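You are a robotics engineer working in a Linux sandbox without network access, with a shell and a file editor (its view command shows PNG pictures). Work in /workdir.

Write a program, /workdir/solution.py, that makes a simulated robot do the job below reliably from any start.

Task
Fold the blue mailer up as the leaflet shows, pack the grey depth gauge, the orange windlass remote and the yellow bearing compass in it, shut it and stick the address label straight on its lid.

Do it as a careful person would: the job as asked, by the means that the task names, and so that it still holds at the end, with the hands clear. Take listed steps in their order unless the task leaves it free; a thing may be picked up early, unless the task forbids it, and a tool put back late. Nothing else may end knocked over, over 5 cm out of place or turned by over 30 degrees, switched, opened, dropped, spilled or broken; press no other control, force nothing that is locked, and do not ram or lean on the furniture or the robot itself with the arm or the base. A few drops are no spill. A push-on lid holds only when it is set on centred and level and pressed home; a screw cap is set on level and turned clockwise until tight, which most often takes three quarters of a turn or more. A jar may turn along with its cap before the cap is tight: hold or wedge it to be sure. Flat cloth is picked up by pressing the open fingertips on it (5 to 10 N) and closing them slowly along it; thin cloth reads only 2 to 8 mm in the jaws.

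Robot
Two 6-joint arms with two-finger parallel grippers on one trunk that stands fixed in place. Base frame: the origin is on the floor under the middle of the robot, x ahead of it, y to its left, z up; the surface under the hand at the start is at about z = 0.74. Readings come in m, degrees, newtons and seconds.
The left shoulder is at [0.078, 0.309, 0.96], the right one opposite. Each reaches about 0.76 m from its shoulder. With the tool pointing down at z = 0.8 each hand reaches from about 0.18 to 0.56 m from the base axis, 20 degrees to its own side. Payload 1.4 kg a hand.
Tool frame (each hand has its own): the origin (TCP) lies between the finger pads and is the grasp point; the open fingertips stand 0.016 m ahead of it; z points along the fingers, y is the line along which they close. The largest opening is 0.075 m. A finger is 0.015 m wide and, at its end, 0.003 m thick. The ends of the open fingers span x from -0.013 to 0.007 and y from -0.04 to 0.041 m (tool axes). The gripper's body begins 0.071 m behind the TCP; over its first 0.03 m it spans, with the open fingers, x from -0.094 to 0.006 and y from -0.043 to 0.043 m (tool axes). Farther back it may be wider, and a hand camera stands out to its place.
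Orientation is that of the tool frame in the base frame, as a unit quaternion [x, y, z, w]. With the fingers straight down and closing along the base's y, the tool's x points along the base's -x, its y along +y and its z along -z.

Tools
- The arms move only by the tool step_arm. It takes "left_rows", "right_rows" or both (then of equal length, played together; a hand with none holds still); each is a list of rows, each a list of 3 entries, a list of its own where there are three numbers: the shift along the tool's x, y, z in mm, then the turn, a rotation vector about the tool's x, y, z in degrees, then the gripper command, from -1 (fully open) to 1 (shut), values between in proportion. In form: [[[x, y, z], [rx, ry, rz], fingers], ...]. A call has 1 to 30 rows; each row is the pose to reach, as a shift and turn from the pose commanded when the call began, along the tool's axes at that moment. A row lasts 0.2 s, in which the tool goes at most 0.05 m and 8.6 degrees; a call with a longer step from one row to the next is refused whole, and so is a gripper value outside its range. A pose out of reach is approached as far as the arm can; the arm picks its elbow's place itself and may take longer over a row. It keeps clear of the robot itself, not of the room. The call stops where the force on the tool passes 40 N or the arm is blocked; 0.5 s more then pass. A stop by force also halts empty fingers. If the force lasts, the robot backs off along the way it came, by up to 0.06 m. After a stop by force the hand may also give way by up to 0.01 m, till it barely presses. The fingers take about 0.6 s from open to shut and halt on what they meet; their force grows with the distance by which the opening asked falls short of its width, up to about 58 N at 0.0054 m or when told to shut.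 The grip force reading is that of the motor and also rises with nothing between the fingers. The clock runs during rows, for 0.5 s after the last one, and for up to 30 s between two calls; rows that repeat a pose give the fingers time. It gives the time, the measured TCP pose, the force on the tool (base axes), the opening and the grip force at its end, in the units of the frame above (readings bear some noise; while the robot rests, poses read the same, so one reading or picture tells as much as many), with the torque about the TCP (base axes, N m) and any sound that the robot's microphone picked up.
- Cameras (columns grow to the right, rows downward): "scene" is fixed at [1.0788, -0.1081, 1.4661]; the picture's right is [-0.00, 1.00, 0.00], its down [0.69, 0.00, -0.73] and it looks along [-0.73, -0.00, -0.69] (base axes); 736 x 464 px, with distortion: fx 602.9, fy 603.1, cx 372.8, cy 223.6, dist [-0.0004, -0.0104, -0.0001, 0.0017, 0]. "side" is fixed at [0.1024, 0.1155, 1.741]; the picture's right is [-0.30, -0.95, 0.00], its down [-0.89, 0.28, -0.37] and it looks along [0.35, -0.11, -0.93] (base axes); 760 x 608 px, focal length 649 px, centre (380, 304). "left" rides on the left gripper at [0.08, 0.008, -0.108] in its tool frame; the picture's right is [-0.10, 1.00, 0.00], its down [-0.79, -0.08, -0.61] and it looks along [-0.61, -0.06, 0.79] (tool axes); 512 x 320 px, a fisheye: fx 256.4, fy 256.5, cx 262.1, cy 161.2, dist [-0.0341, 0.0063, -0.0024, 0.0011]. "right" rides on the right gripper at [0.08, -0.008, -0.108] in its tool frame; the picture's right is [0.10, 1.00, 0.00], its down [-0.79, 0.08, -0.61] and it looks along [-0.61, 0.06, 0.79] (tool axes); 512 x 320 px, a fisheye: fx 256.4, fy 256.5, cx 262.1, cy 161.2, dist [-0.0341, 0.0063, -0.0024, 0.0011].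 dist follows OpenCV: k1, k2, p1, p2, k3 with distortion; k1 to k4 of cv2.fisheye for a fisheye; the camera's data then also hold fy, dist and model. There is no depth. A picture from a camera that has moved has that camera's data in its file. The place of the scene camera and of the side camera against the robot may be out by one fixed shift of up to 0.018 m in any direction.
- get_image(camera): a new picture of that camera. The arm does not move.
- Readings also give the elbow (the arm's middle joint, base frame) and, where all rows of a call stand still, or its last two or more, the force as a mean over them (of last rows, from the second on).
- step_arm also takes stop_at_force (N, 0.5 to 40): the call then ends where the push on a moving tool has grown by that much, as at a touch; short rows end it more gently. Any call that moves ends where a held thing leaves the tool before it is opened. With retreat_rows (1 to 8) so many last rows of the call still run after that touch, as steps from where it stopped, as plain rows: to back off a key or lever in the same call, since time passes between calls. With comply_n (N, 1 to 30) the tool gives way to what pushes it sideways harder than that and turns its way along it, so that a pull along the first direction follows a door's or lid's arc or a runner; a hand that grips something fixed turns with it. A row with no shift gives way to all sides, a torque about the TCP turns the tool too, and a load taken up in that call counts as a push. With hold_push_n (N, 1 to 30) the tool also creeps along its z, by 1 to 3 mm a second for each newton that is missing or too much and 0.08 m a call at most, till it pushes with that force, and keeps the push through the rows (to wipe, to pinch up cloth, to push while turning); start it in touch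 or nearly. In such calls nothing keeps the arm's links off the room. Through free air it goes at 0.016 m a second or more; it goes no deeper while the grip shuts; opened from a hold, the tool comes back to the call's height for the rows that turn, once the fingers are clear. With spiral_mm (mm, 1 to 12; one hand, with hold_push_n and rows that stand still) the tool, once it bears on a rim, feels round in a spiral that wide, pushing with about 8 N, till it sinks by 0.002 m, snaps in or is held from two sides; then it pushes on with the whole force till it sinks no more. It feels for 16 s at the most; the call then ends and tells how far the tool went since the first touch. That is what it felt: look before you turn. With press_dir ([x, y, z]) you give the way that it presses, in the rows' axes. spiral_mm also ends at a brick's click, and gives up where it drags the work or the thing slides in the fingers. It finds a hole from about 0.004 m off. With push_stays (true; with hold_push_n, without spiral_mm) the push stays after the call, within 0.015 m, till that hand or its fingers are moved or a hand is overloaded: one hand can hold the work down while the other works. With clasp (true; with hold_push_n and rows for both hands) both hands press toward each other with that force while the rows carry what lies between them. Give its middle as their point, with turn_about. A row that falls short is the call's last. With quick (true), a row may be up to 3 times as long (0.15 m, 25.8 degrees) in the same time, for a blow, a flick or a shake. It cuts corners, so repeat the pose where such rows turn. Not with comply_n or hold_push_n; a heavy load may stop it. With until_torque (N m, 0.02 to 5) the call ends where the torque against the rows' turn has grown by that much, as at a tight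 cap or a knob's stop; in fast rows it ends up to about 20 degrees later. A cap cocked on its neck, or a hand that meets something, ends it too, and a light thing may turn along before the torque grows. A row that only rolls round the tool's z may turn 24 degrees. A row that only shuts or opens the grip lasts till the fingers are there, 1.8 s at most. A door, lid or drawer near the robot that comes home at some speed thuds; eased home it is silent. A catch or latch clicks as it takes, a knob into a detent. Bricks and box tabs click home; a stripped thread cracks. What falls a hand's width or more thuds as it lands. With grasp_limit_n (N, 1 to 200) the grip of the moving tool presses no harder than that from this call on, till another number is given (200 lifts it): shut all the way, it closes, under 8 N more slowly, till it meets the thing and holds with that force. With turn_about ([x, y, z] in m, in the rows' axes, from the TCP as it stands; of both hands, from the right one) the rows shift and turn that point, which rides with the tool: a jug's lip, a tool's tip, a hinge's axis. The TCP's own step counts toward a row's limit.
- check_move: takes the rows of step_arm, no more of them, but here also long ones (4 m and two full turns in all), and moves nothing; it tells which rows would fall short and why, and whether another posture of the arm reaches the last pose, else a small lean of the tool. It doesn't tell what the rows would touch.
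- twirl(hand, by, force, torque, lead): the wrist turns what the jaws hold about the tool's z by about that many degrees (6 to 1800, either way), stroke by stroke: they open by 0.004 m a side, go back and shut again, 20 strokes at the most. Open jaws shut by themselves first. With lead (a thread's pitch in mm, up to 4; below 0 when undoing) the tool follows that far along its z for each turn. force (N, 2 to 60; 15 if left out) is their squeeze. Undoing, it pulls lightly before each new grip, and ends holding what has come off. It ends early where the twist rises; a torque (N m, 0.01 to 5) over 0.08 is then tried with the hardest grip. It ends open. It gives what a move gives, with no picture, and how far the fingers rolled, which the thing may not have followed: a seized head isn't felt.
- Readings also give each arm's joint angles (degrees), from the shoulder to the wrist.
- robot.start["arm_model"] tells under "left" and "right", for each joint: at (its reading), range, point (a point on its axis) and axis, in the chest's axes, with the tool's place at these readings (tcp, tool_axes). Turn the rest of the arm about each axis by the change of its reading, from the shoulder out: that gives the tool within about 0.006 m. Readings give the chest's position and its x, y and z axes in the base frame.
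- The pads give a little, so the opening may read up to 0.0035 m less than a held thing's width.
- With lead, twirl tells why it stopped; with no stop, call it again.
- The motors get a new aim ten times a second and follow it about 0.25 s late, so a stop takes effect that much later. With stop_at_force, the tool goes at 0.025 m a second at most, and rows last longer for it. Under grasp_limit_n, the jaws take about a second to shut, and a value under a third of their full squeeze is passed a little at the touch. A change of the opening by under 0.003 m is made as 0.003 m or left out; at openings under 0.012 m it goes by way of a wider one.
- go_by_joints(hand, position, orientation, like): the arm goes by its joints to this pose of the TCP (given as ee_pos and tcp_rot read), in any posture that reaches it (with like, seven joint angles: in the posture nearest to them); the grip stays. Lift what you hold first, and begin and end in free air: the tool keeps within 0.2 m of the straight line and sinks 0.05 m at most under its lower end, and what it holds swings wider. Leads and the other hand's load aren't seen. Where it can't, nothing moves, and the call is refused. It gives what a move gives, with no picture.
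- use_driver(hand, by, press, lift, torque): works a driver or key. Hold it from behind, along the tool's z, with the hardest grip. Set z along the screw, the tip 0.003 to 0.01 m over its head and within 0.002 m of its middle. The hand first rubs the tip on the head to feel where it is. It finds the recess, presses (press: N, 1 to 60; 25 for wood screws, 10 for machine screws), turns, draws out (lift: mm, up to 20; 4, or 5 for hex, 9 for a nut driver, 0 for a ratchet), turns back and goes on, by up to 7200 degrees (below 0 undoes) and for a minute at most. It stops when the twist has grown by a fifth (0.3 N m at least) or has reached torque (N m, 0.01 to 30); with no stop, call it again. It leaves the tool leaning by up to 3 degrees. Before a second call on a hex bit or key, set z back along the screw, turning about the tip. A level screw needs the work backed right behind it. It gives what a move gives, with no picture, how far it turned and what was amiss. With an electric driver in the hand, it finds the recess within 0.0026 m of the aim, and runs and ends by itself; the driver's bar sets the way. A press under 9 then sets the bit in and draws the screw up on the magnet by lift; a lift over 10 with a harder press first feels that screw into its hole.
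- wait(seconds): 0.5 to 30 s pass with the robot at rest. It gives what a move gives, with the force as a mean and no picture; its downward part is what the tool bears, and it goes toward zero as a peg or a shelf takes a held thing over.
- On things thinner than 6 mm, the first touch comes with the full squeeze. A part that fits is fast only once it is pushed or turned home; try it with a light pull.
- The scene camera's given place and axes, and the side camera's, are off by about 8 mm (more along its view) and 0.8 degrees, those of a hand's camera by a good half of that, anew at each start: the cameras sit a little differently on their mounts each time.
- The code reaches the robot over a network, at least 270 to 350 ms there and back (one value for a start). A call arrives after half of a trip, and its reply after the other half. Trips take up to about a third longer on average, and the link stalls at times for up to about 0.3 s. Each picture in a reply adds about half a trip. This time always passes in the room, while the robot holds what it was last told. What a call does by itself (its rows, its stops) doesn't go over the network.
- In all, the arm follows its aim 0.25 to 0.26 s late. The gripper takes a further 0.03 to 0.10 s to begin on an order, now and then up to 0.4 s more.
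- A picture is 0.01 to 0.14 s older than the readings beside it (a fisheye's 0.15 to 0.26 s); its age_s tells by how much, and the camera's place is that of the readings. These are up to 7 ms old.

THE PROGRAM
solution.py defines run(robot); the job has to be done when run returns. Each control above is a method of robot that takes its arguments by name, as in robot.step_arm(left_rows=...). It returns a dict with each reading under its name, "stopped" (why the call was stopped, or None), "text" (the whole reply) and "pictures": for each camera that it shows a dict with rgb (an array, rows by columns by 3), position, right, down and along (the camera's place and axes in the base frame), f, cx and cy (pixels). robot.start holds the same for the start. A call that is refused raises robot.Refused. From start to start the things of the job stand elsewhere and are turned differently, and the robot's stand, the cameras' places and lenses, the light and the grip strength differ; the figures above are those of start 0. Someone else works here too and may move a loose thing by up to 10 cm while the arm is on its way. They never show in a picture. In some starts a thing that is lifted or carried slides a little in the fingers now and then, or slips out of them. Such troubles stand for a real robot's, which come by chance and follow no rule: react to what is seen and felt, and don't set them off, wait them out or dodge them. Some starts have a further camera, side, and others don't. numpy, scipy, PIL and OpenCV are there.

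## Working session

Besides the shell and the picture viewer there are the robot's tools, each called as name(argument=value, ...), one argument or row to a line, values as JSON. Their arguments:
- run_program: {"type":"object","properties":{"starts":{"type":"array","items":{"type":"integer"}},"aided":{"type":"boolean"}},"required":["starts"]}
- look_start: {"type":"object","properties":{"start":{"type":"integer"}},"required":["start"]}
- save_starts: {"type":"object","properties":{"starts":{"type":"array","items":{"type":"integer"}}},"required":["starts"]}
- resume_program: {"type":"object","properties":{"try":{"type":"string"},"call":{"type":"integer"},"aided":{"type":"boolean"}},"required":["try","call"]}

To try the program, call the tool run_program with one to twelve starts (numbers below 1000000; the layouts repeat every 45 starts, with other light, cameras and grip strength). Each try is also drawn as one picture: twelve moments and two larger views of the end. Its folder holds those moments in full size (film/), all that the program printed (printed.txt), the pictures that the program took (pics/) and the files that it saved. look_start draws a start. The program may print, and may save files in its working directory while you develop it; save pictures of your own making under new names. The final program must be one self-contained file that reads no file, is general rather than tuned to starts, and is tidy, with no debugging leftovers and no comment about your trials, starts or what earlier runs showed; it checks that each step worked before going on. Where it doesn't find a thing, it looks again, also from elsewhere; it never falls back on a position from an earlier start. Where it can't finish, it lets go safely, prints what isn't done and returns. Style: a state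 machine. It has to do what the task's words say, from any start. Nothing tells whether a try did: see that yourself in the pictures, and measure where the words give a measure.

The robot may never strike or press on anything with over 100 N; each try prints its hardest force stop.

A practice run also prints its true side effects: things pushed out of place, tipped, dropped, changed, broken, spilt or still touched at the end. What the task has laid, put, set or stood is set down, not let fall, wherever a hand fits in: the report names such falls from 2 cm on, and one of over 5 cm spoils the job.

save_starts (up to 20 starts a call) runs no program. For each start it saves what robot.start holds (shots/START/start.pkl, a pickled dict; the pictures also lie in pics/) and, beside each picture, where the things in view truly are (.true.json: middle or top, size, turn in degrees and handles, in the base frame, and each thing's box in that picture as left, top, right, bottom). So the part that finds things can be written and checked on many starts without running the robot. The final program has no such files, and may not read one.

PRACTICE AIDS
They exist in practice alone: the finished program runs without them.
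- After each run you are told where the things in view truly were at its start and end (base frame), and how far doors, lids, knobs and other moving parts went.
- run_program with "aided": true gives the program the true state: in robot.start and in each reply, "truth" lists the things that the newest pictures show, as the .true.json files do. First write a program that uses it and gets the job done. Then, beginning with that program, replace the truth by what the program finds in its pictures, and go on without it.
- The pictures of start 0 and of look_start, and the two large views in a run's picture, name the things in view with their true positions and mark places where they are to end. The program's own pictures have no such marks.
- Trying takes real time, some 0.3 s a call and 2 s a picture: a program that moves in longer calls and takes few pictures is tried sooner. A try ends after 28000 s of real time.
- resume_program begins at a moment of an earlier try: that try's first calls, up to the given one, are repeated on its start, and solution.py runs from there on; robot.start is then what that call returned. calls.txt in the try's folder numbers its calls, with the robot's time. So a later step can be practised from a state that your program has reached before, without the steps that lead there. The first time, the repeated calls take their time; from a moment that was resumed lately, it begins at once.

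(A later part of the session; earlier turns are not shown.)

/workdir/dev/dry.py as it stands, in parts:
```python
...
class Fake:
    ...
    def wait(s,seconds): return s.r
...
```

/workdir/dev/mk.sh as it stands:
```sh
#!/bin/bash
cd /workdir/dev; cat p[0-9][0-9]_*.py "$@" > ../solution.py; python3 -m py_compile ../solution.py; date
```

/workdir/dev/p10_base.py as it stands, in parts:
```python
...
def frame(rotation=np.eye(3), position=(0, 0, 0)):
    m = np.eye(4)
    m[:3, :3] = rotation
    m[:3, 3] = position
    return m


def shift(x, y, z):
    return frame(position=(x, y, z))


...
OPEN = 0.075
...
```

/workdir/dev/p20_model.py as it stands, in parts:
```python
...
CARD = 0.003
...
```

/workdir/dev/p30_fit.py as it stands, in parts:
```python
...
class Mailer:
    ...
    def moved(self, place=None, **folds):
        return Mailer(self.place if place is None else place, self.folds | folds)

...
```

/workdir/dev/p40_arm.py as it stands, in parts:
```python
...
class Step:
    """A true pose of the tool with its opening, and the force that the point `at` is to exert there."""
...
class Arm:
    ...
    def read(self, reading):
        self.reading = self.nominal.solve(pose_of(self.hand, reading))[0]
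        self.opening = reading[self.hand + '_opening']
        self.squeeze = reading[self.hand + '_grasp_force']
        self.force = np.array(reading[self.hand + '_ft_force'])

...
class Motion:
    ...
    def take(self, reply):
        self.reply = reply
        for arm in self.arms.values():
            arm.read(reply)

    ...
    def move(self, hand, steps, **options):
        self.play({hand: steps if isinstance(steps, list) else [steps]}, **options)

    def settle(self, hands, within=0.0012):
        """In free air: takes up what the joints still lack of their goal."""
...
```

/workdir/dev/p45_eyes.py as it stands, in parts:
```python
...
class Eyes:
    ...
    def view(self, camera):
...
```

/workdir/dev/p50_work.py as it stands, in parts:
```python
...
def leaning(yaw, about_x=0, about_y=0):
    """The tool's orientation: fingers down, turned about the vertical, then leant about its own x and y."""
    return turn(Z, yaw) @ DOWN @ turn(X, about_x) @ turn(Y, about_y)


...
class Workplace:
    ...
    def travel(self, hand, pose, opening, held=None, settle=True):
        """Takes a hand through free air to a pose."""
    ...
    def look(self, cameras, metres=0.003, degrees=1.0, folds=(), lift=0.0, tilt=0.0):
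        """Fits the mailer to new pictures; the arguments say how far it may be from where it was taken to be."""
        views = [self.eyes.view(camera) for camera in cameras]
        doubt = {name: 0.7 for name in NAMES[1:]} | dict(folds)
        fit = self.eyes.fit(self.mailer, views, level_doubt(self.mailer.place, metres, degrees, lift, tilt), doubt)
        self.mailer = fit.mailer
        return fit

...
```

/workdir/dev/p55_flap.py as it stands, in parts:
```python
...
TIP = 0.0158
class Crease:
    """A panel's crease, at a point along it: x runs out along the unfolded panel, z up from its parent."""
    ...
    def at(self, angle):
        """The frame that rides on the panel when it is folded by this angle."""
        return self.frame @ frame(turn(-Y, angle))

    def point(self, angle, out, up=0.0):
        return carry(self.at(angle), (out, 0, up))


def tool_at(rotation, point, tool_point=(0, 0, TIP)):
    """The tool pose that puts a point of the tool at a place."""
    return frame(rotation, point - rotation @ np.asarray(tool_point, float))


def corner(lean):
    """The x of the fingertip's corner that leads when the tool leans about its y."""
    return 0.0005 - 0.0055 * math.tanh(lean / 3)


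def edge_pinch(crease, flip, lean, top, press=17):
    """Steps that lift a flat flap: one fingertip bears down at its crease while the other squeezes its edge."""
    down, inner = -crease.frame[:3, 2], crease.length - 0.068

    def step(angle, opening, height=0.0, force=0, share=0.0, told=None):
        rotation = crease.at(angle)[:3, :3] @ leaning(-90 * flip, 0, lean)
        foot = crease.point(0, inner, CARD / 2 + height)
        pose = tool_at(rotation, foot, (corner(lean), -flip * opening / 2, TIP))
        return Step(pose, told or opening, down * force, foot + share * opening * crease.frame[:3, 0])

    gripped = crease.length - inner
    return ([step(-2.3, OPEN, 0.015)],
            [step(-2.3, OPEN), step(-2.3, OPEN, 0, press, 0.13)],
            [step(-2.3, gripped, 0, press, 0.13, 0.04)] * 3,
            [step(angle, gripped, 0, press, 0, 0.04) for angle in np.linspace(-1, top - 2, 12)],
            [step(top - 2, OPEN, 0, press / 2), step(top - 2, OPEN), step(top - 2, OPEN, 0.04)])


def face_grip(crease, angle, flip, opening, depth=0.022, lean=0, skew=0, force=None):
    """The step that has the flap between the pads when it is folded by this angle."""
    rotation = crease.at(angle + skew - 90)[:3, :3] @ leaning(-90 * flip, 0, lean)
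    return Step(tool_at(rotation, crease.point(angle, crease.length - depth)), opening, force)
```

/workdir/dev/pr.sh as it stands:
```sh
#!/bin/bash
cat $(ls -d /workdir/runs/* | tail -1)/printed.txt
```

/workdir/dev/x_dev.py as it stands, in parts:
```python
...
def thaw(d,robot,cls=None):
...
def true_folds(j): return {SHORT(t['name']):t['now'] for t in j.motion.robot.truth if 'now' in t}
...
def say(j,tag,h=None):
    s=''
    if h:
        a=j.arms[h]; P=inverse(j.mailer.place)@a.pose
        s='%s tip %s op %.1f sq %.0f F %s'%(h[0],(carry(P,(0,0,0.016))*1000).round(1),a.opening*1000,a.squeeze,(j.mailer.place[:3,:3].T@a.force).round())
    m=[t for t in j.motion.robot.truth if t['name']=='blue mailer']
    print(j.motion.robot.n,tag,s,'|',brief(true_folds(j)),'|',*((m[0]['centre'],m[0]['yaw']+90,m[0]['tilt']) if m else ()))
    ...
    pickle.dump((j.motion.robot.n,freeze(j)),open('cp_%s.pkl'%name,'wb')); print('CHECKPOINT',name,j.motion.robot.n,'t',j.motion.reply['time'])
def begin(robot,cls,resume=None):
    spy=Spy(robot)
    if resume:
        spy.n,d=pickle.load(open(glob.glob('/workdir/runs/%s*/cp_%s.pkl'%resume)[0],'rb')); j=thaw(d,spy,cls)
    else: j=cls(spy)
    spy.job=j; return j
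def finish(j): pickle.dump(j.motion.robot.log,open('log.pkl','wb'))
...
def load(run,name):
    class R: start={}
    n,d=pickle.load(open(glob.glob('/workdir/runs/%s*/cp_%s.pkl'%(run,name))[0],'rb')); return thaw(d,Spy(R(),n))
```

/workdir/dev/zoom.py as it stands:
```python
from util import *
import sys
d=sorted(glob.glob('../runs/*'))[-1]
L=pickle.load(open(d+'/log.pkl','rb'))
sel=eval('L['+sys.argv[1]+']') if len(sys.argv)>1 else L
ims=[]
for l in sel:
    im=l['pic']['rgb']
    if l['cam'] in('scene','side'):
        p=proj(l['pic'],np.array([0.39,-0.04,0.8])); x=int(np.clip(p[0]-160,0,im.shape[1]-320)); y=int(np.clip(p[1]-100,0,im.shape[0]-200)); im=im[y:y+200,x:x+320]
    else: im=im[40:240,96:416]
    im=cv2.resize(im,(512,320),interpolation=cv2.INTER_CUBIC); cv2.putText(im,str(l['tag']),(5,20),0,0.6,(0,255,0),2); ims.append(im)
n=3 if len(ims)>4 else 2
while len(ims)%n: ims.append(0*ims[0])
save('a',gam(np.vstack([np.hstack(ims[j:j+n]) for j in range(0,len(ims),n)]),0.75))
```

```bash
cd /workdir/dev; ./pr.sh | head -12; python3 - <<'EOF'
from lib import *
L=pickle.load(open('../runs/019_start14/log.pkl','rb'))
print([(l['n'],l['cam']) for l in L])
EOF
python3 zoom.py 0:4
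```

```text
36 hover r tip [ -93.1 -127.1   15.6] op 74.9 sq 0 F [ 0. -1.  0.] |  | [0.394, -0.033, 0.741] 14.0 0
37 press r tip [ -93.  -128.1   -0.9] op 74.9 sq 0 F [-0. -1. 19.] |  | [0.394, -0.033, 0.742] 14.0 0
38 squeeze r tip [ -93.3 -125.    -0.8] op 66.9 sq 6 F [-0. -1. 17.] |  | [0.394, -0.034, 0.742] 14.0 0
40 rot r tip [ -92.6 -105.2   18. ] op 41.0 sq 0 F [-0. -2. 14.] |  | [0.394, -0.034, 0.742] 14.0 0
42 rel r tip [ -92.1 -113.9   75.1] op 74.9 sq 0 F [ 0. -1. -0.] |  | [0.394, -0.034, 0.742] 14.0 0
49 grip r tip [ -94.4 -129.8   27.1] op 0.0 sq 0 F [0. 0. 0.] |  | [0.393, -0.027, 0.742] 13.0 0
51 top 90 r tip [ -92.2 -100.5   41.2] op 0.0 sq 0 F [1. 0. 0.] |  | [0.393, -0.027, 0.742] 13.0 0
53 rest r tip [ -93.5 -100.6   89.8] op 74.9 sq 0 F [-0. -0. -1.] |  | [0.393, -0.027, 0.742] 13.0 0
55 rest later r tip [ -93.1 -100.5   89.8] op 74.9 sq 0 F [-0. -1. -0.] |  | [0.393, -0.027, 0.742] 13.0 0
61 grip r tip [ -95.2 -129.5   25.6] op 0.0 sq 0 F [ 0. -0.  0.] | RfrontE=2 | [0.388, -0.022, 0.742] 12.0 0
63 top 90 r tip [-93.4 -99.4  39.2] op 0.0 sq 0 F [-1. -0. -0.] | RfrontE=2 | [0.388, -0.022, 0.742] 12.0 0
66 rest r tip [ -92.9 -100.3   88.7] op 74.9 sq 0 F [ 0.  0. -1.] | RfrontE=2 | [0.388, -0.022, 0.742] 12.0 0
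[(35, 'right'), (40, 'scene'), (42, 'scene'), (43, 'scene'), (49, 'scene'), (51, 'scene'), (53, 'scene'), (55, 'scene'), (56, 'right'), (61, 'scene'), (63, 'scene'), (66, 'scene'), (68, 'scene'), (69, 'right'), (76, 'scene'), (78, 'scene'), (80, 'scene'), (82, 'scene'), (83, 'right'), (90, 'scene'), (92, 'scene'), (94, 'scene'), (96, 'scene'), (97, 'right'), (103, 'scene'), (105, 'scene'), (108, 'scene'), (110, 'scene'), (111, 'right')]
```

View /workdir/v/a.png

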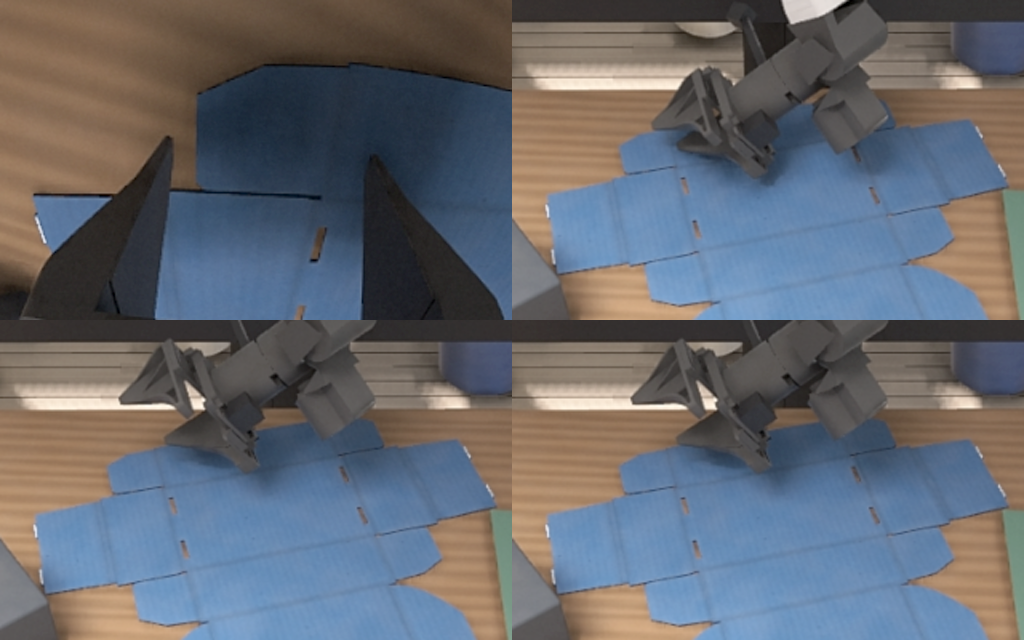

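```bash
cd /workdir/dev; ls ../runs/019_start14; sed -n 34,44p ../runs/019_start14/calls.txt | cut -c1-400; cat e10.py; cat e9.py; for r in 013 014 015 016; do echo $r; head -30 ../runs/${r}_*/printed.txt | cut -c1-200; done
```

```text
calls.txt
film
film.png
log.pkl
pics
printed.txt
solution.py
34 60.8 s step_arm
35 61.1 s get_image
36 62.3 s step_arm
37 64.0 s step_arm
38 65.4 s step_arm
39 72.3 s step_arm
40 72.5 s get_image
41 74.7 s step_arm
42 75.0 s get_image
43 75.5 s get_image
44 81.5 s step_arm
def slab_gap(b): return (np.linalg.norm(np.maximum(abs(b[:,:3]-(0.0325,0,0.84))-(0.1325,0.43,0.025),0),axis=1)-b[:,3]).min()
def run(robot):
    g=Rig(robot); M=cur(g); rng=np.random.default_rng(1)
    g.pic('scene'); g.pic('side')
    for h in SIDE: g.pic(h,'start')
    q={h:solve_arm(h,g.cmd[h])[0] for h in SIDE}
    def ok(qs):
        B={h:arm_balls(h,qs[h],0.075) for h in SIDE}
        for h in SIDE:
            b=B[h][:80]; l=carry(inverse(M),b[:,:3])
            if (l[:,2]-b[:,3]<np.where((abs(l[:,1])<0.2),0.025,0.1)).any() or l[:,0].max()>0.28 or slab_gap(b)<0.02 or ball_gap(b,B[h][80:86])<0.02: return False
        return ball_gap(B['left'],B['right'])>0.03
    def sample(h):
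        while True:
            T=M@tool_pose((rng.uniform(-.13,.2),SIDE[h]*rng.uniform(-.02,.26),rng.uniform(.04,.17)),rng.uniform(-180,180),rng.uniform(-45,45),rng.uniform(-40,35))
            qq,m=solve_arm(h,T); C=carry(T,(0.08,0,-0.108)); d=T[:3,:3]@np.array([-.61,0,.79])
            if m<6 or d[2]>-0.45 or T[2,2]>-0.6: continue
            l=carry(inverse(M),C+d*(0.74-C[2])/d[2])
            if -0.1<l[0]<0.2 and abs(l[1])<0.16: return qq
    def move(new):
        n=max(max(apart(chain(h,q[h])[-1],chain(h,new[h])[-1])[0]/0.03,abs(new[h]-q[h]).sum()/9,abs(new[h]-q[h]).max()/5) for h in SIDE); n=int(n)+1
        g.play({h:[(chain(h,q[h]+(new[h]-q[h])*min(1,(i+1)/n))[-1],0.075) for i in range(n+1)] for h in SIDE}); q.update(new)
    for k in range(20):
        while True:
            new={h:sample(h) for h in SIDE}
            if ok(new) and all(ok({h:q[h]+(new[h]-q[h])*t for h in SIDE}) for t in np.linspace(0.1,0.9,12)): break
        move(new)
        for h in SIDE: g.pic(h,k)
        if k%4==3:
            last={h:np.sign(q[h]-solve_arm(h,g.pose(h))[0]) for h in SIDE}; base=dict(q)
            move({h:base[h]+1.5*last[h] for h in SIDE}); move(base)
            for h in SIDE: g.pic(h,k+0.5)
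    g.pic('scene'); g.dump()
def run(robot):
    g=Rig(robot); h='right'
    g.pic('side')
    M=cur(g); v0=10; du=-6
    Lo=(-24,30,7)
    g.go(h,atf(h,M,(-140+du,-35,40),90,10,-20,0,0),op=0.0)
    g.go('left',at('left',M,(0,v0+10,100),*Lo),op=0)
    g.go('left',at('left',M,(0,v0+10,10),*Lo),op=0)
    g.go('left',push('left',at('left',M,(0,v0+10,3),*Lo),np.array([0,0,-15.])),v=0.005,w=2)
    v0=-35
    def arc(th,r,F):
        a=np.radians(th); d=np.array([-np.cos(a),0,np.sin(a)])
        return push(h,atf(h,M,np.array([-61.5+du-2,v0,0])+r*d,90,10,-20,0,0),M[:3,:3]@(-F*d))
    g.go(h,atf(h,M,(-138+du,v0,10),90,10,-20,0,0))
    g.go(h,atf(h,M,(-138+du,v0,0),90,10,-20,0,0),v=0.005); rep2(g,M,h,'down')
    g.go(h,arc(0,66.5,6),v=0.004); rep2(g,M,h,'edge'); g.pic(h,'edge')
    g.go(h,[arc(t,66.5,6) for t in np.arange(0,21,2)]); rep2(g,M,h,20)
    g.go(h,[arc(t,66.5,5) for t in np.arange(24,51,4)]); rep2(g,M,h,50); g.pic(h,'50')
    g.go(h,[arc(t,r,F) for t,r,F in ((55,64,3),(60,58,1),(60,50,0))]); rep2(g,M,h,60)
    for top in (60,90,110,130):
        g.go(h,[arc(t,50,0) for t in np.arange(50,top+1,10)]); rep2(g,M,h,top)
        g.go(h,[arc(t,50,0) for t in np.arange(top,9,-10)]); rep2(g,M,h,'back')
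        g.r=robot.wait(seconds=5); rep2(g,M,h,'wait')
    g.pic('scene','end')
    g.dump()
013
pos
0.064 r tips [-71.3 -40.9   2.6] [-135.1  -40.6    0.4] op 63.8 g 0 F [-1.6 -0.4  2. ]   box [0. 0. 2.] -76.0 0
press r tips [-71.3 -40.6   1.6] [-135.1  -40.3   -0.7] op 63.8 g 0 F [-5.1  0.1 14. ]   box [0. 0. 2.] -76.0 0
2 r tips [-71.5 -40.1   1.7] [-133.1  -40.     0.4] op 61.6 g 4 F [-4.9  0.2 13.1] front wall 1  box [ 1. -0.  2.] -76.0 0
1 r tips [-72.4 -40.5   1.7] [-130.2  -40.5    1. ] op 57.8 g 2 F [-4.9  0.3 12.3] front wall 1  box [4. 0. 2.] -76.0 0
-1 r tips [-70.7 -40.7   1.5] [-125.   -40.4    2.6] op 54.3 g 0 F [-4.1  1.1 11.1] R front ear 1  box [8. 0. 2.] -75.0 0
-5 r tips [-71.4 -40.5   1.2] [-122.1  -40.2    6. ] op 50.9 g 0 F [-4.2 -0.5 10.9] R front ear 1  box [8. 0. 2.] -75.0 0
-15 r tips [-71.8 -41.3   1.4] [-120.8  -40.9   15.2] op 50.9 g 0 F [-2.2  0.8  7.4] R front ear 1  box [8. 0. 2.] -75.0 0
-28 r tips [-73.5 -42.2   2.5] [-117.8  -41.4   27.6] op 50.9 g 0 F [-1.9  0.3  6.1] R front ear 1  box [8. 0. 2.] -75.0 0
open r tips [-73.9 -41.4   3.5] [-139.   -40.4   40.6] op 74.9 g 0 F [-0.5 -0.5  3.2] R front ear 1  box [7. 0. 2.] -75.0 0
up r tips [-68.1 -41.1  47.6] [-133.9  -41.    83.3] op 74.9 g 0 F [ 0.8  1.1 -0.2] R front ear 1  box [7. 0. 2.] -75.0 0
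lim
0.064 r tips [-70.6 -41.2   2.5] [-134.4  -40.8    0.3] op 63.8 g 0 F [-1.8 -0.4  3.5] R front ear 1  box [-0.  0.  2.] -75.0 0
press r tips [-70.9 -40.8   1.2] [-134.7  -40.4   -1.1] op 63.8 g 0 F [-5.3  0.2 14. ] R front ear 1  box [-0.  0.  2.] -75.0 0
2.5 r tips [-71.  -40.7   1.7] [-132.6  -40.6   -0.5] op 61.6 g 3 F [-4.7  1.1 13. ] R front ear 1  box [2. 0. 2.] -75.0 0
1 r tips [-71.1 -40.7   1.5] [-132.7  -40.5    0.5] op 61.6 g 3 F [-4.3  0.6 11.4] front wall 1  R front ear 1  box [2. 0. 2.] -75.0 0
-1 r tips [-70.9 -40.9   1.7] [-132.5  -40.8    3.1] op 61.6 g 3 F [-5.   1.5 11. ] front wall 3  R front ear 1  box [2. 0. 2.] -75.0 0
-5 r tips [-70.9 -40.9   1.8] [-132.3  -40.8    7.4] op 61.6 g 3 F [-3.8  0.5  9.9] front wall 7  R front ear 1  box [2. 0. 2.] -75.0 0
-15 r tips [-73.8 -40.8   1.6] [-122.5  -40.4   14.8] op 50.5 g 0 F [-1.6  0.2  7.3] R front ear 1  box [1. 1. 2.] -75.0 0
-28 r tips [-75.3 -41.7   2.6] [-119.9  -41.1   27.1] op 50.9 g 0 F [ 0.1 -0.4  4.8] R front ear 1  box [1. 1. 2.] -75.0 0
open r tips [-74.6 -41.9   3.4] [-139.1  -40.7   40.6] op 74.5 g 0 F [ 0.1 -0.3  2.7] R front ear 1  box [1. 1. 2.] -75.0 0
up r tips [-67.7 -40.8  45.9] [-133.6  -40.1   81.4] op 74.9 g 0 F [ 0.4 -0.2 -0.9] R front ear 1  box [1. 1. 2.] -75.0 0
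lim2
0.064 r tips [-69.8 -40.    2.3] [-133.6  -39.6    0.1] op 63.8 g 0 F [-1.7 -1.1  5.2] R front ear 1  box [ 1. -0.  2.] -75.0 0
press r tips [-70.1 -40.    1.1] [-133.9  -39.6   -1.3] op 63.8 g 0 F [-6.5 -0.6 17.7] R front ear 1  box [ 1. -0.  2.] -75.0 0
2.5 r tips [-71.2 -39.9   1. ] [-133.   -39.8   -1.2] op 61.9 g 7 F [-6.3  0.9 17.8] R front ear 1  box [ 1. -0.  2.] -75.0 0
1 r tips [-71.  -40.    1.1] [-132.8  -39.8    0.2] op 61.9 g 8 F [-5.   1.8 17.5] front wall 1  R front ear 1  box [ 1. -0.  2.] -75.0 0
-1 r tips [-70.9 -40.1   0.8] [-132.8  -40.     2.2] op 61.9 g 7 F [-6.9  1.2 16. ] front wall 3  R front ear 1  box [ 1. -0.  2.] -75.0 0
-5 r tips [-70.9 -40.    1.1] [-132.5  -39.9    6.6] op 61.9 g 7 F [-4.8  1.4 14.2] front wall 7  R front ear 1  box [ 1. -0.  2.] -75.0 0
-15 r tips [-71.2 -40.4   1.4] [-130.9  -40.5   18.1] op 61.9 g 7 F [-3.8  1.  11.9] front wall 17  R front ear 1  box [ 2. -1.  1.] -75.0 0
014
0.064 r tips [-71.3 -40.9   2.6] [-135.1  -40.6    0.4] op 63.8 g 0 F [-1.6 -0.4  2. ]   box [0. 0. 2.] -76.0 0
press r tips [-71.4 -40.5   0.9] [-135.1  -40.3   -1.4] op 63.8 g 0 F [-7.   0.9 20.1]   box [0. 0. 2.] -76.0 0
2.5 r tips [-71.3 -40.4   0.8] [-134.8  -40.4   -0.9] op 63.5 g 7 F [-7.3  0.8 20.5]   box [0. 0. 2.] -76.0 0
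-5 r tips [-71.3 -40.9   0.8] [-134.5  -40.7    6.8] op 63.5 g 7 F [-6.   2.4 17.7] front wall 7  box [0. 0. 2.] -76.0 0
-15 r tips [-71.3 -40.9   0.5] [-132.4  -40.7   17.9] op 63.5 g 7 F [-3.5  1.5 15.8] front wall 17  box [0. 0. 1.] -76.0 0
-22 r tips [-71.6 -41.    0.4] [-130.   -41.    25.3] op 63.5 g 7 F [-2.2  1.1 14.8] front wall 24  box [0. 0. 1.] -76.0 0
-30 r tips [-71.7 -41.5   0.7] [-125.5  -41.3   33.6] op 63.1 g 5 F [-0.5  2.3 13.5] front wall 33  box [0. 0. 1.] -76.0 0
open r tips [-72.8 -42.3   3. ] [-136.7  -42.    42.1] op 74.9 g 0 F [0.6 0.  3.2] front wall 11  box [0. 0. 2.] -76.0 0
up r tips [-67.8 -41.1  66.9] [-132.5  -41.1  104.8] op 74.9 g 0 F [-0.2 -0.4 -0.1] front wall 11  box [0. 0. 2.] -76.0 0
STOP None ["right hand out of reach, approached as far as the arm can: row 8 (row 8: the arm would meet the robot's body; short by 0.003 m and 2.0 degrees)", "right joints allow a turn about the tool'
STOP None ["right hand out of reach, approached as far as the arm can: row 2 (row 2: the arm would meet the robot's body; short by 0.007 m and 0.0 degrees)", "right joints allow a turn about the tool'
pre r tips [-135.3  -40.1   50.8] [-172.8  -39.9   37. ] op 39.9 g 0 F [ 0.2 -0.1  0. ] front wall 11  box [0. 0. 2.] -76.0 0
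in r tips [-99.6 -43.   20.4] [-136.9  -42.8    6.3] op 39.9 g 0 F [-0.9 -0.1  0.3] front wall 11  box [0. 0. 2.] -76.0 0
40 r tips [-80.9 -43.6  23.3] [-118.3  -43.5    9.3] op 39.9 g 0 F [-0.2 -0.6  0.1] front wall 11  box [12. -1.  2.] -74.0 0
shut r tips [-99.6 -44.7  16.3] [-99.6 -44.7  16.3] op 0.0 g 45 F [-0.  -0.6 -0.4] front wall 10  box [29. -1.  2.] -70.0 0
60 r tips [-80.2 -39.7  20.2] [-80.2 -39.7  20.2] op 0.0 g 45 F [-0.5 -0.7  0.1] front wall 10  box [30. -1.  2.] -70.0 0
open r tips [-41.5 -39.1  21.2] [-116.3  -39.2   19.5] op 74.9 g 0 F [-0.7 -0.  -0.7] front wall 10  box [30. -1.  2.] -70.0 0
wait r tips [-41.5 -39.2  20.9] [-116.4  -39.3   19.3] op 74.9 g 0 F [-1.1 -0.4  0.1] front wall 10  box [30. -1.  2.] -70.0 0
shut r tips [-80.2 -39.6  19.1] [-80.2 -39.6  19.1] op 0.0 g 45 F [-0.1  0.5 -0.2] front wall 10  box [30. -1.  2.] -70.0 0
90 r tips [-56.3 -37.8  13.7] [-56.3 -37.8  13.7] op 0.0 g 45 F [-1.6 -0.8  0. ] front wall 10  box [30. -1.  2.] -70.0 0
open r tips [-32.8 -38.    3.2] [-97.3 -37.6  41.3] op 74.9 g 0 F [-1.1  1.   2.4] front wall 10  box [30. -1.  2.] -70.0 0
wait r tips [-32.7 -38.1   3.2] [-97.3 -37.7  41.2] op 74.9 g 0 F [-0.9  0.3  2.7] front wall 10  box [30. -1.  2.] -70.0 0
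shut r tips [-57.6 -37.3  13.9] [-57.6 -37.3  13.9] op 0.0 g 42 F [ 0.9 -0.4  0.6] front wall 10  box [30. -1.  2.] -70.0 0
STOP None ['right hand out of reach, approached as far as the arm can: row 4 (row 4: joint 4 at its end (1 is at the shoulder); short by 0.005 m and 4.0 degrees)', "right joints allow a turn about the
105 r tips [-43.7 -33.8   5.7] [-43.7 -33.8   5.7] op 0.0 g 42 F [-3.4 -0.4  1.1] front wall 10  box [30. -1.  2.] -70.0 0
open r tips [-11.  -30.6   1.9] [-75.  -29.2  38.4] op 73.7 g 0 F [-8.5 -2.6  8.1] front wall 10  box [35. -0.  1.] -69.0 0
wait r tips [-10.9 -30.6   1.9] [-74.8 -29.1  38.5] op 73.7 g 0 F [-6.9 -2.2  8.8] front wall 10  box [35.  1.  1.] -69.0 0
shut r tips [-44.3 -33.5   7.2] [-44.3 -33.5   7.2] op 0.0 g 41 F [-0.5  0.1  0.8] front wall 10  box [33. -1.  2.] -69.0 0
UNREACH right [-45.     -40.      40.4711] (array([ 36.8543,  66.4704, -38.5468,  90.0905,  11.1977, -69.9475]), -2.0905020533518126)
STOP None ['right hand out of reach, approached as far as the arm can: row 2 (row 2: joint 4 at its end (1 is at the shoulder); short by 0.003 m and 3.0 degrees)', "right joints allow a turn about the
015
down r tips [-142.5  -34.4    2.9] [-142.5  -34.4    2.9] op 0.0 g 45 F [-1.7 -2.2  6.9]   box [0. 0. 2.] -76.0 0
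edge r tips [-133.2  -37.     4.1] [-133.2  -37.     4.1] op 0.0 g 46 F [-5.7 -1.   0.9]   box [0. 0. 2.] -76.0 0
20 r tips [-131.5  -38.1   18.6] [-131.5  -38.1   18.6] op 0.0 g 45 F [-4.2  0.2 -0.4] back wall 4  front wall 1  L outer wall 1  R outer wall 1  box [ 1. -1.  6.] -75.0 4
50 r tips [-101.8  -35.    49.1] [-101.8  -35.    49.1] op 0.0 g 46 F [ 0.1  0.4 -0.3] front wall 1  box [ 1. -1.  2.] -75.0 0
60 r tips [-95.9 -36.   44.3] [-95.9 -36.   44.3] op 0.0 g 45 F [-0.5  0.2  0.3] front wall 1  box [ 1. -1.  2.] -75.0 0
60 r tips [-94.5 -35.1  44.1] [-94.5 -35.1  44.1] op 0.0 g 45 F [-0.4 -0.4 -0.5] front wall 1  box [ 1. -1.  2.] -75.0 0
back r tips [-117.   -34.1   10.3] [-117.   -34.1   10.3] op 0.0 g 46 F [-0.4 -0.2  1. ] front wall 1  box [ 1. -1.  2.] -75.0 0
wait r tips [-117.3  -34.    10.3] [-117.3  -34.    10.3] op 0.0 g 46 F [ 0.9 -0.1  0.3] front wall 1  box [ 1. -1.  2.] -75.0 0
90 r tips [-69.2 -35.7  50.4] [-69.2 -35.7  50.4] op 0.0 g 46 F [-1.9 -0.9  0.4] front wall 1  box [ 1. -1.  2.] -75.0 0
back r tips [-117.8  -35.4    9.3] [-117.8  -35.4    9.3] op 0.0 g 45 F [-0.3  0.2  0.3] front wall 1  box [ 1. -1.  2.] -75.0 0
wait r tips [-117.9  -35.4    9.2] [-117.9  -35.4    9.2] op 0.0 g 46 F [ 0.2  0.4 -1. ] front wall 1  box [ 1. -1.  2.] -75.0 0
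110 r tips [-53.2 -34.6  47.7] [-53.2 -34.6  47.7] op 0.0 g 46 F [-0.5 -0.4 -1. ] front wall 1  box [ 1. -1.  2.] -75.0 0
back r tips [-117.5  -34.    10.9] [-117.5  -34.    10.9] op 0.0 g 45 F [-0.3 -0.5  0.2] front wall 1  box [ 1. -1.  2.] -75.0 0
wait r tips [-117.7  -34.    10.8] [-117.7  -34.    10.8] op 0.0 g 45 F [ 0.3 -0.4  0.1] front wall 1  box [ 1. -1.  2.] -75.0 0
130 r tips [-38.5 -34.9  39.3] [-38.5 -34.9  39.3] op 0.0 g 45 F [-0.4 -0.3  0.3] front wall 1  box [ 1. -1.  2.] -75.0 0
back r tips [-117.8  -34.1   10.5] [-117.8  -34.1   10.5] op 0.0 g 46 F [-0.9  0.   0.1] front wall 1  box [ 1. -1.  2.] -75.0 0
wait r tips [-117.9  -34.1   10.5] [-117.9  -34.1   10.5] op 0.0 g 45 F [-0.6 -0.9 -0.5] front wall 1  box [ 1. -1.  2.] -75.0 0
016
down r tips [-142.6  -34.3    3.1] [-142.6  -34.3    3.1] op 0.0 g 45 F [-1.8 -0.5  5.4]   box [0. 0. 1.] -76.0 0
edge r tips [-132.1  -36.8    4. ] [-132.1  -36.8    4. ] op 0.0 g 45 F [-4.3 -1.1 -0.5]   box [0. 0. 1.] -76.0 0
20 r tips [-95.2 -28.7  35.3] [-95.2 -28.7  35.3] op 0.0 g 46 F [ 0.4  0.  -0.8] front wall 1  box [ 1. -0.  1.] -75.0 0
50 r tips [-100.1  -36.1   50.2] [-100.1  -36.1   50.2] op 0.0 g 45 F [ 0.1 -0.   0.2] front wall 1  box [ 1. -0.  1.] -75.0 0
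60 r tips [-96.  -35.4  43.9] [-96.  -35.4  43.9] op 0.0 g 45 F [-1.   0.   0.8] front wall 1  box [ 1. -0.  1.] -75.0 0
60 r tips [-94.7 -35.2  43.5] [-94.7 -35.2  43.5] op 0.0 g 45 F [-1.6 -0.8  0.5] front wall 1  box [ 1. -0.  1.] -75.0 0
back r tips [-117.   -34.    10.2] [-117.   -34.    10.2] op 0.0 g 46 F [-0.3 -0.2  1. ] front wall 1  box [ 1. -0.  1.] -75.0 0
wait r tips [-117.1  -34.    10.2] [-117.1  -34.    10.2] op 0.0 g 46 F [-0.6  1.1  0.5] front wall 1  box [ 1. -0.  1.] -75.0 0
90 r tips [-69.5 -35.3  50.5] [-69.5 -35.3  50.5] op 0.0 g 45 F [-0.7 -0.8  0.3] front wall 1  box [ 1. -0.  1.] -75.0 0
back r tips [-117.9  -35.5    9.5] [-117.9  -35.5    9.5] op 0.0 g 46 F [ 0.  -0.4  0.6] front wall 1  box [ 1. -0.  1.] -75.0 0
wait r tips [-118.   -35.4    9.4] [-118.   -35.4    9.4] op 0.0 g 45 F [ 0.1 -0.2 -0.5] front wall 1  box [ 1. -0.  1.] -75.0 0
110 r tips [-53.  -34.7  47.6] [-53.  -34.7  47.6] op 0.0 g 45 F [-0.1 -1.1 -0.1] front wall 1  box [ 1. -0.  1.] -75.0 0
back r tips [-116.9  -34.    10.6] [-116.9  -34.    10.6] op 0.0 g 46 F [ 0.3  0.2 -0.3] front wall 1  box [ 1. -0.  1.] -75.0 0
wait r tips [-117.1  -34.    10.6] [-117.1  -34.    10.6] op 0.0 g 46 F [-0.1  0.1  0.3] front wall 1  box [ 1. -0.  1.] -75.0 0
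130 r tips [-38.1 -34.3  39.4] [-38.1 -34.3  39.4] op 0.0 g 46 F [-0.8 -0.1  0.2] front wall 1  box [ 1. -0.  1.] -75.0 0
back r tips [-117.4  -33.7   10.9] [-117.4  -33.7   10.9] op 0.0 g 45 F [ 0.3 -0.4  0.6] front wall 1  box [ 1. -0.  1.] -75.0 0
wait r tips [-117.5  -33.8   10.9] [-117.5  -33.8   10.9] op 0.0 g 45 F [ 0.2 -0.3  0.6] front wall 1  box [ 1. -0.  1.] -75.0 0
```

```bash
cd /workdir/dev; python3 - <<'EOF'
s=open('p55_flap.py').read()
a=s.index('def edge_pinch'); b=s.index('def face_grip')
s=s[:a]+'''def edge_pinch(crease, flip, lean, top, press=17, inner=0.003):
    """Steps that lift a flat flap: one fingertip bears down at its crease while the other squeezes its edge."""
    down, span = -crease.frame[:3, 2], crease.length - inner
    wide, tilt = min(OPEN, span + 0.008), math.degrees(CARD / span)

    def step(angle, opening, height=0.0, force=0, share=0.0, told=None):
        rotation = crease.at(angle - tilt)[:3, :3] @ leaning(-90 * flip, 0, lean)
        foot = crease.point(angle, inner, CARD / 2 + height)
        pose = tool_at(rotation, foot, (corner(lean), -flip * opening / 2, TIP))
        return Step(pose, told or opening, down * force, foot + share * opening * crease.frame[:3, 0])

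    return ([step(0, wide, 0.015)],
            [step(0, wide), step(0, wide, 0, press, 0.2)],
            [step(0, span, 0, press, 0.2, 0.03)] * 3,
            [step(angle, span, 0, press, 0, 0.03) for angle in np.linspace(1, top, 12)],
            [step(top, OPEN, 0, press / 2), step(top, OPEN), step(top, OPEN, 0.04)])


'''+s[b:]
open('p55_flap.py','w').write(s)
EOF
cat > e12.py <<'EOF'
def do_pinch(j,h,name,along,flip,lean,top):
    c=Crease(j.mailer,name,along); P=edge_pinch(c,flip,lean,top)
    j.travel(h,P[0][0].pose,P[0][0].opening)
    f=j.look([h]); c=Crease(j.mailer,name,along); P=edge_pinch(c,flip,lean,top)
    j.motion.move(h,P[0]); j.motion.settle([h]); say(j,'hover',h)
    j.motion.move(h,P[1],speed=0.006); say(j,'press',h)
    j.motion.move(h,P[2],grasp_limit_n=6); say(j,'squeeze',h)
    for k in range(0,12,3):
        j.motion.move(h,P[3][k:k+3],grasp_limit_n=6,rate=2.5); j.eyes.view('scene'); say(j,'rot',h)
    j.motion.move(h,P[4],grasp_limit_n=200); j.eyes.view('scene'); say(j,'rel',h)
def sync(j):
    j.eyes.view('scene'); j.mailer=j.mailer.moved(**true_folds(j))
def run(robot):
    j=begin(robot,Workplace,('018','survey'))
    try:
        h='right'; name='right front ear'
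        do_pinch(j,h,name,0,-1,0,58)
        sync(j)
        for top,hold in((90,0),(90,8),(120,0),(140,0),(140,10)):
            r=j.mailer.folds[name]; a=max(r,40); c=Crease(j.mailer,name)
            if r<8: break
            op=min(OPEN,2*(c.length*math.sin(math.radians(a-r))+0.008))
            j.travel(h,face_grip(c,a,-1,op,depth=-0.015).pose,op)
            j.motion.move(h,face_grip(c,a,-1,op,depth=0.016),speed=0.01)
            j.motion.move(h,[face_grip(c,a,-1,0,depth=0.016)]*3,grasp_limit_n=20); j.eyes.view('scene'); say(j,'grip',h)
            j.motion.move(h,[face_grip(c,t,-1,0,depth=0.016,force=-2*Z) for t in np.linspace(a,top,8)],rate=4)
            j.eyes.view('scene'); say(j,'top %d'%top,h)
            if hold: j.motion.take(j.motion.robot.wait(seconds=hold))
            j.motion.move(h,[face_grip(c,top,-1,0.02,depth=0.016)]+[face_grip(c,top,-1,0.02,depth=-0.02)],grasp_limit_n=200)
            j.motion.move(h,Step(shift(0,0,0.05)@j.arms[h].meant,0.02))
            sync(j); say(j,'rest',h)
            j.motion.take(j.motion.robot.wait(seconds=3)); sync(j); say(j,'rest later',h)
            j.look([h,'scene'],0.006,2)
    finally: finish(j)
EOF
./mk.sh x_dev.py e12.py
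```

```text
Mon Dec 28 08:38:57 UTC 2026
```

resume_program(
  try="018_start14",
  call=33,
  aided=true,
)

```text
start 14: the program ran to its end; ended at 218 s after 89 calls; force stops 0; side effects: none; picture: runs/020_start14/film.png
truly, at the start (base frame, m): blue mailer middle [0.394, -0.033, 0.741], turned -76.0 degrees; grey depth gauge middle [0.628, 0.269, 0.758], turned -97.0 degrees; blue mailer inside top [0.397, -0.032, 0.743], turned -76.0 degrees; orange windlass remote middle [0.538, 0.275, 0.758], turned -90.0 degrees; yellow bearing compass middle [0.454, 0.281, 0.758], turned -94.0 degrees; address label middle [0.533, -0.335, 0.815], turned -53.0 degrees; blue mailer front wall middle [0.302, -0.057, 0.741], turned to 0.0 degrees (shut 90.0, open 0.0); blue mailer right front ear middle [0.334, -0.18, 0.741], turned to -0.0 degrees (shut 90.0, open 0.0); blue mailer right outer wall middle [0.427, -0.166, 0.741], turned to 0.0 degrees (shut 90.0, open 0.0); blue mailer right wall top middle [0.436, -0.202, 0.741], turned to 0.0 degrees (shut 90.0, open 0.0); blue mailer right inner wall middle [0.445, -0.237, 0.741], turned to 0.0 degrees (shut 90.0, open 0.0); blue mailer left front ear middle [0.271, 0.067, 0.741], turned to -0.0 degrees (shut 90.0, open 0.0); blue mailer right back ear middle [0.516, -0.134, 0.741], turned to 0.0 degrees (shut 90.0, open 0.0); blue mailer back wall middle [0.486, -0.01, 0.741], turned to -0.0 degrees (shut 90.0, open 0.0); blue mailer left outer wall middle [0.36, 0.099, 0.741], turned to 0.0 degrees (shut 90.0, open 0.0); blue mailer left wall top middle [0.351, 0.135, 0.741], turned to 0.0 degrees (shut 90.0, open 0.0)
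truly, at the end (base frame, m): blue mailer middle [0.379, -0.016, 0.742], turned -80.0 degrees; grey depth gauge middle [0.628, 0.269, 0.758], turned -97.0 degrees; blue mailer inside top [0.383, -0.016, 0.743], turned -80.0 degrees; orange windlass remote middle [0.539, 0.275, 0.758], turned -90.0 degrees; yellow bearing compass middle [0.454, 0.281, 0.758], turned -94.0 degrees; address label middle [0.533, -0.335, 0.815], turned -53.0 degrees; blue mailer front wall middle [0.286, -0.032, 0.742], turned to -0.2 degrees (shut 90.0, open 0.0); blue mailer right front ear middle [0.304, -0.134, 0.769], turned to 83.5 degrees (shut 90.0, open 0.0); blue mailer left front ear middle [0.265, 0.093, 0.742], turned to 0.0 degrees (shut 90.0, open 0.0); blue mailer right outer wall middle [0.402, -0.151, 0.742], turned to 0.0 degrees (shut 90.0, open 0.0); blue mailer left outer wall middle [0.356, 0.119, 0.742], turned to -0.0 degrees (shut 90.0, open 0.0); blue mailer back wall middle [0.473, 0.0, 0.742], turned to -0.0 degrees (shut 90.0, open 0.0); blue mailer right wall top middle [0.409, -0.187, 0.742], turned to -0.0 degrees (shut 90.0, open 0.0); blue mailer left wall top middle [0.349, 0.155, 0.742], turned to -0.0 degrees (shut 90.0, open 0.0); blue mailer right back ear middle [0.493, -0.126, 0.742], turned to 0.1 degrees (shut 90.0, open 0.0); blue mailer left back ear middle [0.45, 0.125, 0.742], turned to 0.1 degrees (shut 90.0, open 0.0)
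truly, parts that move: blue mailer front wall turns from 90 (shut) to 0 (open) degrees: 0 at the start, -0.2 to 0.4 on the way, -0.2 at the end; blue mailer right front ear turns from 90 (shut) to 0 (open) degrees: -0 at the start, -0 to 140.3 on the way, 83.5 at the end; blue mailer right outer wall turns from 90 (shut) to 0 (open) degrees: 0 at the start, 0 to 0.1 on the way, 0 at the end; blue mailer right wall top turns from 90 (shut) to 0 (open) degrees: 0 at the start, 0 to 0 on the way, -0 at the end; blue mailer right inner wall turns from 90 (shut) to 0 (open) degrees: 0 at the start, 0 to 0 on the way, -0 at the end; blue mailer left front ear turns from 90 (shut) to 0 (open) degrees: -0 at the start, -0 to -0 on the way, 0 at the end; blue mailer right back ear turns from 90 (shut) to 0 (open) degrees: 0 at the start, 0 to 0.1 on the way, 0.1 at the end; blue mailer back wall turns from 90 (shut) to 0 (open) degrees: -0 at the start, -0 to -0 on the way, -0 at the end
. 17.] | RfrontE=42 | [0.394, -0.034, 0.742] 14.0 0
46 rot r tip [ -93.4 -115.3   23.8] op 50.5 sq 8 F [-1. -4. 17.] | RfrontE=57 | [0.394, -0.034, 0.742] 14.0 0
48 rel r tip [-92.  -88.2  56.5] op 74.9 sq 0 F [-1. -0. -1.] | RfrontE=26 | [0.394, -0.034, 0.742] 14.0 0
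53 grip r tip [ -94.7 -129.9   28.1] op 2.3 sq 19 F [-1.  0.  0.] | RfrontE=39 | [0.394, -0.03, 0.742] 14.0 0
55 top 90 r tip [-94.6 -99.   43. ] op 2.3 sq 19 F [-1.  0.  2.] | RfrontE=89 | [0.394, -0.032, 0.742] 14.0 0
58 rest r tip [ -94.  -102.5  128.7] op 20.5 sq 0 F [-0. -1.  0.] | RfrontE=44 | [0.391, -0.025, 0.742] 12.0 0
60 rest later r tip [ -93.1 -102.9  129.7] op 20.5 sq 0 F [-0.  0. -0.] | RfrontE=44 | [0.391, -0.025, 0.742] 12.0 0
66 grip r tip [ -94.7 -128.    28.9] op 2.7 sq 20 F [0. 0. 0.] | RfrontE=45 | [0.391, -0.025, 0.742] 12.0 0
68 top 90 r tip [ -95.6 -102.    40.6] op 2.7 sq 20 F [-1. -0.  2.] | RfrontE=90 | [0.391, -0.027, 0.742] 12.0 0
72 rest r tip [ -93.6 -102.9  128.3] op 19.4 sq 0 F [-1.  1. -2.] | RfrontE=52 | [0.386, -0.024, 0.742] 11.0 0
74 rest later r tip [ -92.8 -102.7  129.3] op 19.4 sq 0 F [ 1. -0.  0.] | RfrontE=52 | [0.386, -0.024, 0.742] 11.0 0
80 grip r tip [ -95.1 -124.5   32.3] op 2.7 sq 20 F [-0.  1.  0.] | RfrontE=52 | [0.386, -0.024, 0.742] 11.0 0
82 top 120 r tip [-95.8 -81.1  35.8] op 2.7 sq 20 F [-2. -2.  0.] | RfrontE=120 | [0.387, -0.026, 0.742] 11.0 0
85 rest r tip [-93.8 -62.7 119.1] op 19.8 sq 0 F [-0. -0. -1.] | RfrontE=62 | [0.382, -0.021, 0.742] 10.0 0
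87 rest later r tip [-93.7 -62.8 119.1] op 19.8 sq 0 F [-0. -0.  0.] | RfrontE=62 | [0.382, -0.021, 0.742] 10.0 0
96 grip r tip [ -95.7 -118.2   37.3] op 2.7 sq 20 F [-1. -1.  1.] | RfrontE=62 | [0.382, -0.021, 0.742] 10.0 0
98 top 140 r tip [-96.2 -67.2  27.7] op 2.7 sq 20 F [-1. -1.  0.] | RfrontE=140 | [0.382, -0.021, 0.742] 10.0 0
101 rest r tip [-68.3 -17.   74.5] op 19.8 sq 0 F [-1. -2.  1.] | RfrontE=74 | [0.38, -0.018, 0.742] 10.0 0
103 rest later r tip [-67.4 -17.1  75. ] op 19.8 sq 0 F [-0. -0.  1.] | RfrontE=74 | [0.38, -0.018, 0.742] 10.0 0
112 grip r tip [ -94.6 -110.2   39.3] op 2.7 sq 20 F [0. 1. 1.] | RfrontE=74 | [0.38, -0.018, 0.742] 10.0 0
114 top 140 r tip [-94.7 -67.4  26.9] op 2.7 sq 20 F [-1. -1.  0.] | RfrontE=140 | [0.38, -0.018, 0.742] 10.0 0
118 rest r tip [-66.7 -14.8  70.7] op 19.8 sq 0 F [ 1.  1. -0.] | RfrontE=84 | [0.379, -0.016, 0.742] 10.0 0
120 rest later r tip [-66.8 -14.6  70.5] op 19.8 sq 0 F [ 0. -0.  0.] | RfrontE=84 | [0.379, -0.016, 0.742] 10.0 0
```

```bash
cd /workdir/dev; python3 - <<'EOF'
s=open('x_dev.py').read()
s=s.replace("""        spy.n,d=pickle.load(open(glob.glob('/workdir/runs/%s*/cp_%s.pkl'%resume)[0],'rb')); j=thaw(d,spy,cls)""","""        spy.n,d=stored(*resume); j=thaw(d,spy,cls)""")
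s=s.replace("""def begin(""","""def stored(run,name):
    if isinstance(name,int): return [(l['n'],l['state']) for l in pickle.load(open(glob.glob('/workdir/runs/%s*/log.pkl'%run)[0],'rb')) if l['n']==name][0]
    return pickle.load(open(glob.glob('/workdir/runs/%s*/cp_%s.pkl'%(run,name))[0],'rb'))
def begin(""")
s=s.replace("""n,d=pickle.load(open(glob.glob('/workdir/runs/%s*/cp_%s.pkl'%(run,name))[0],'rb')); return""","""n,d=stored(run,name); return""")
s+='''
def sync(j):
    j.eyes.view('scene'); j.mailer=j.mailer.moved(**true_folds(j))
def pause(j,s):
    while s>0: j.motion.take(j.motion.robot.wait(seconds=min(s,30))); s-=30
'''
open('x_dev.py','w').write(s)
EOF
cat > e13.py <<'EOF'
def run(robot):
    j=begin(robot,Workplace,('020',55))
    try:
        h='right'; name='right front ear'; c=Crease(j.mailer,name); top=90
        for hold in (20,30,60,120):
            pause(j,hold)
            j.motion.move(h,[face_grip(c,t,-1,0,depth=0.016,force=-2*Z) for t in (90,)],rate=4)
            j.motion.move(h,[face_grip(c,top,-1,OPEN,depth=0.016)]*3,grasp_limit_n=200)
            sync(j); say(j,'rest',h)
            pause(j,5); sync(j); say(j,'rest later',h)
            j.motion.move(h,[face_grip(c,top,-1,0,depth=0.016,force=-2*Z)]*3,grasp_limit_n=20); sync(j); say(j,'grip',h)
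        j.motion.move(h,[face_grip(c,top,-1,OPEN,depth=0.016)]*3,grasp_limit_n=200)
        pause(j,60); sync(j); say(j,'rest 60',h)
    finally: finish(j)
EOF
./mk.sh x_dev.py e13.py
```

```text
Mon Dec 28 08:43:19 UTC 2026
```

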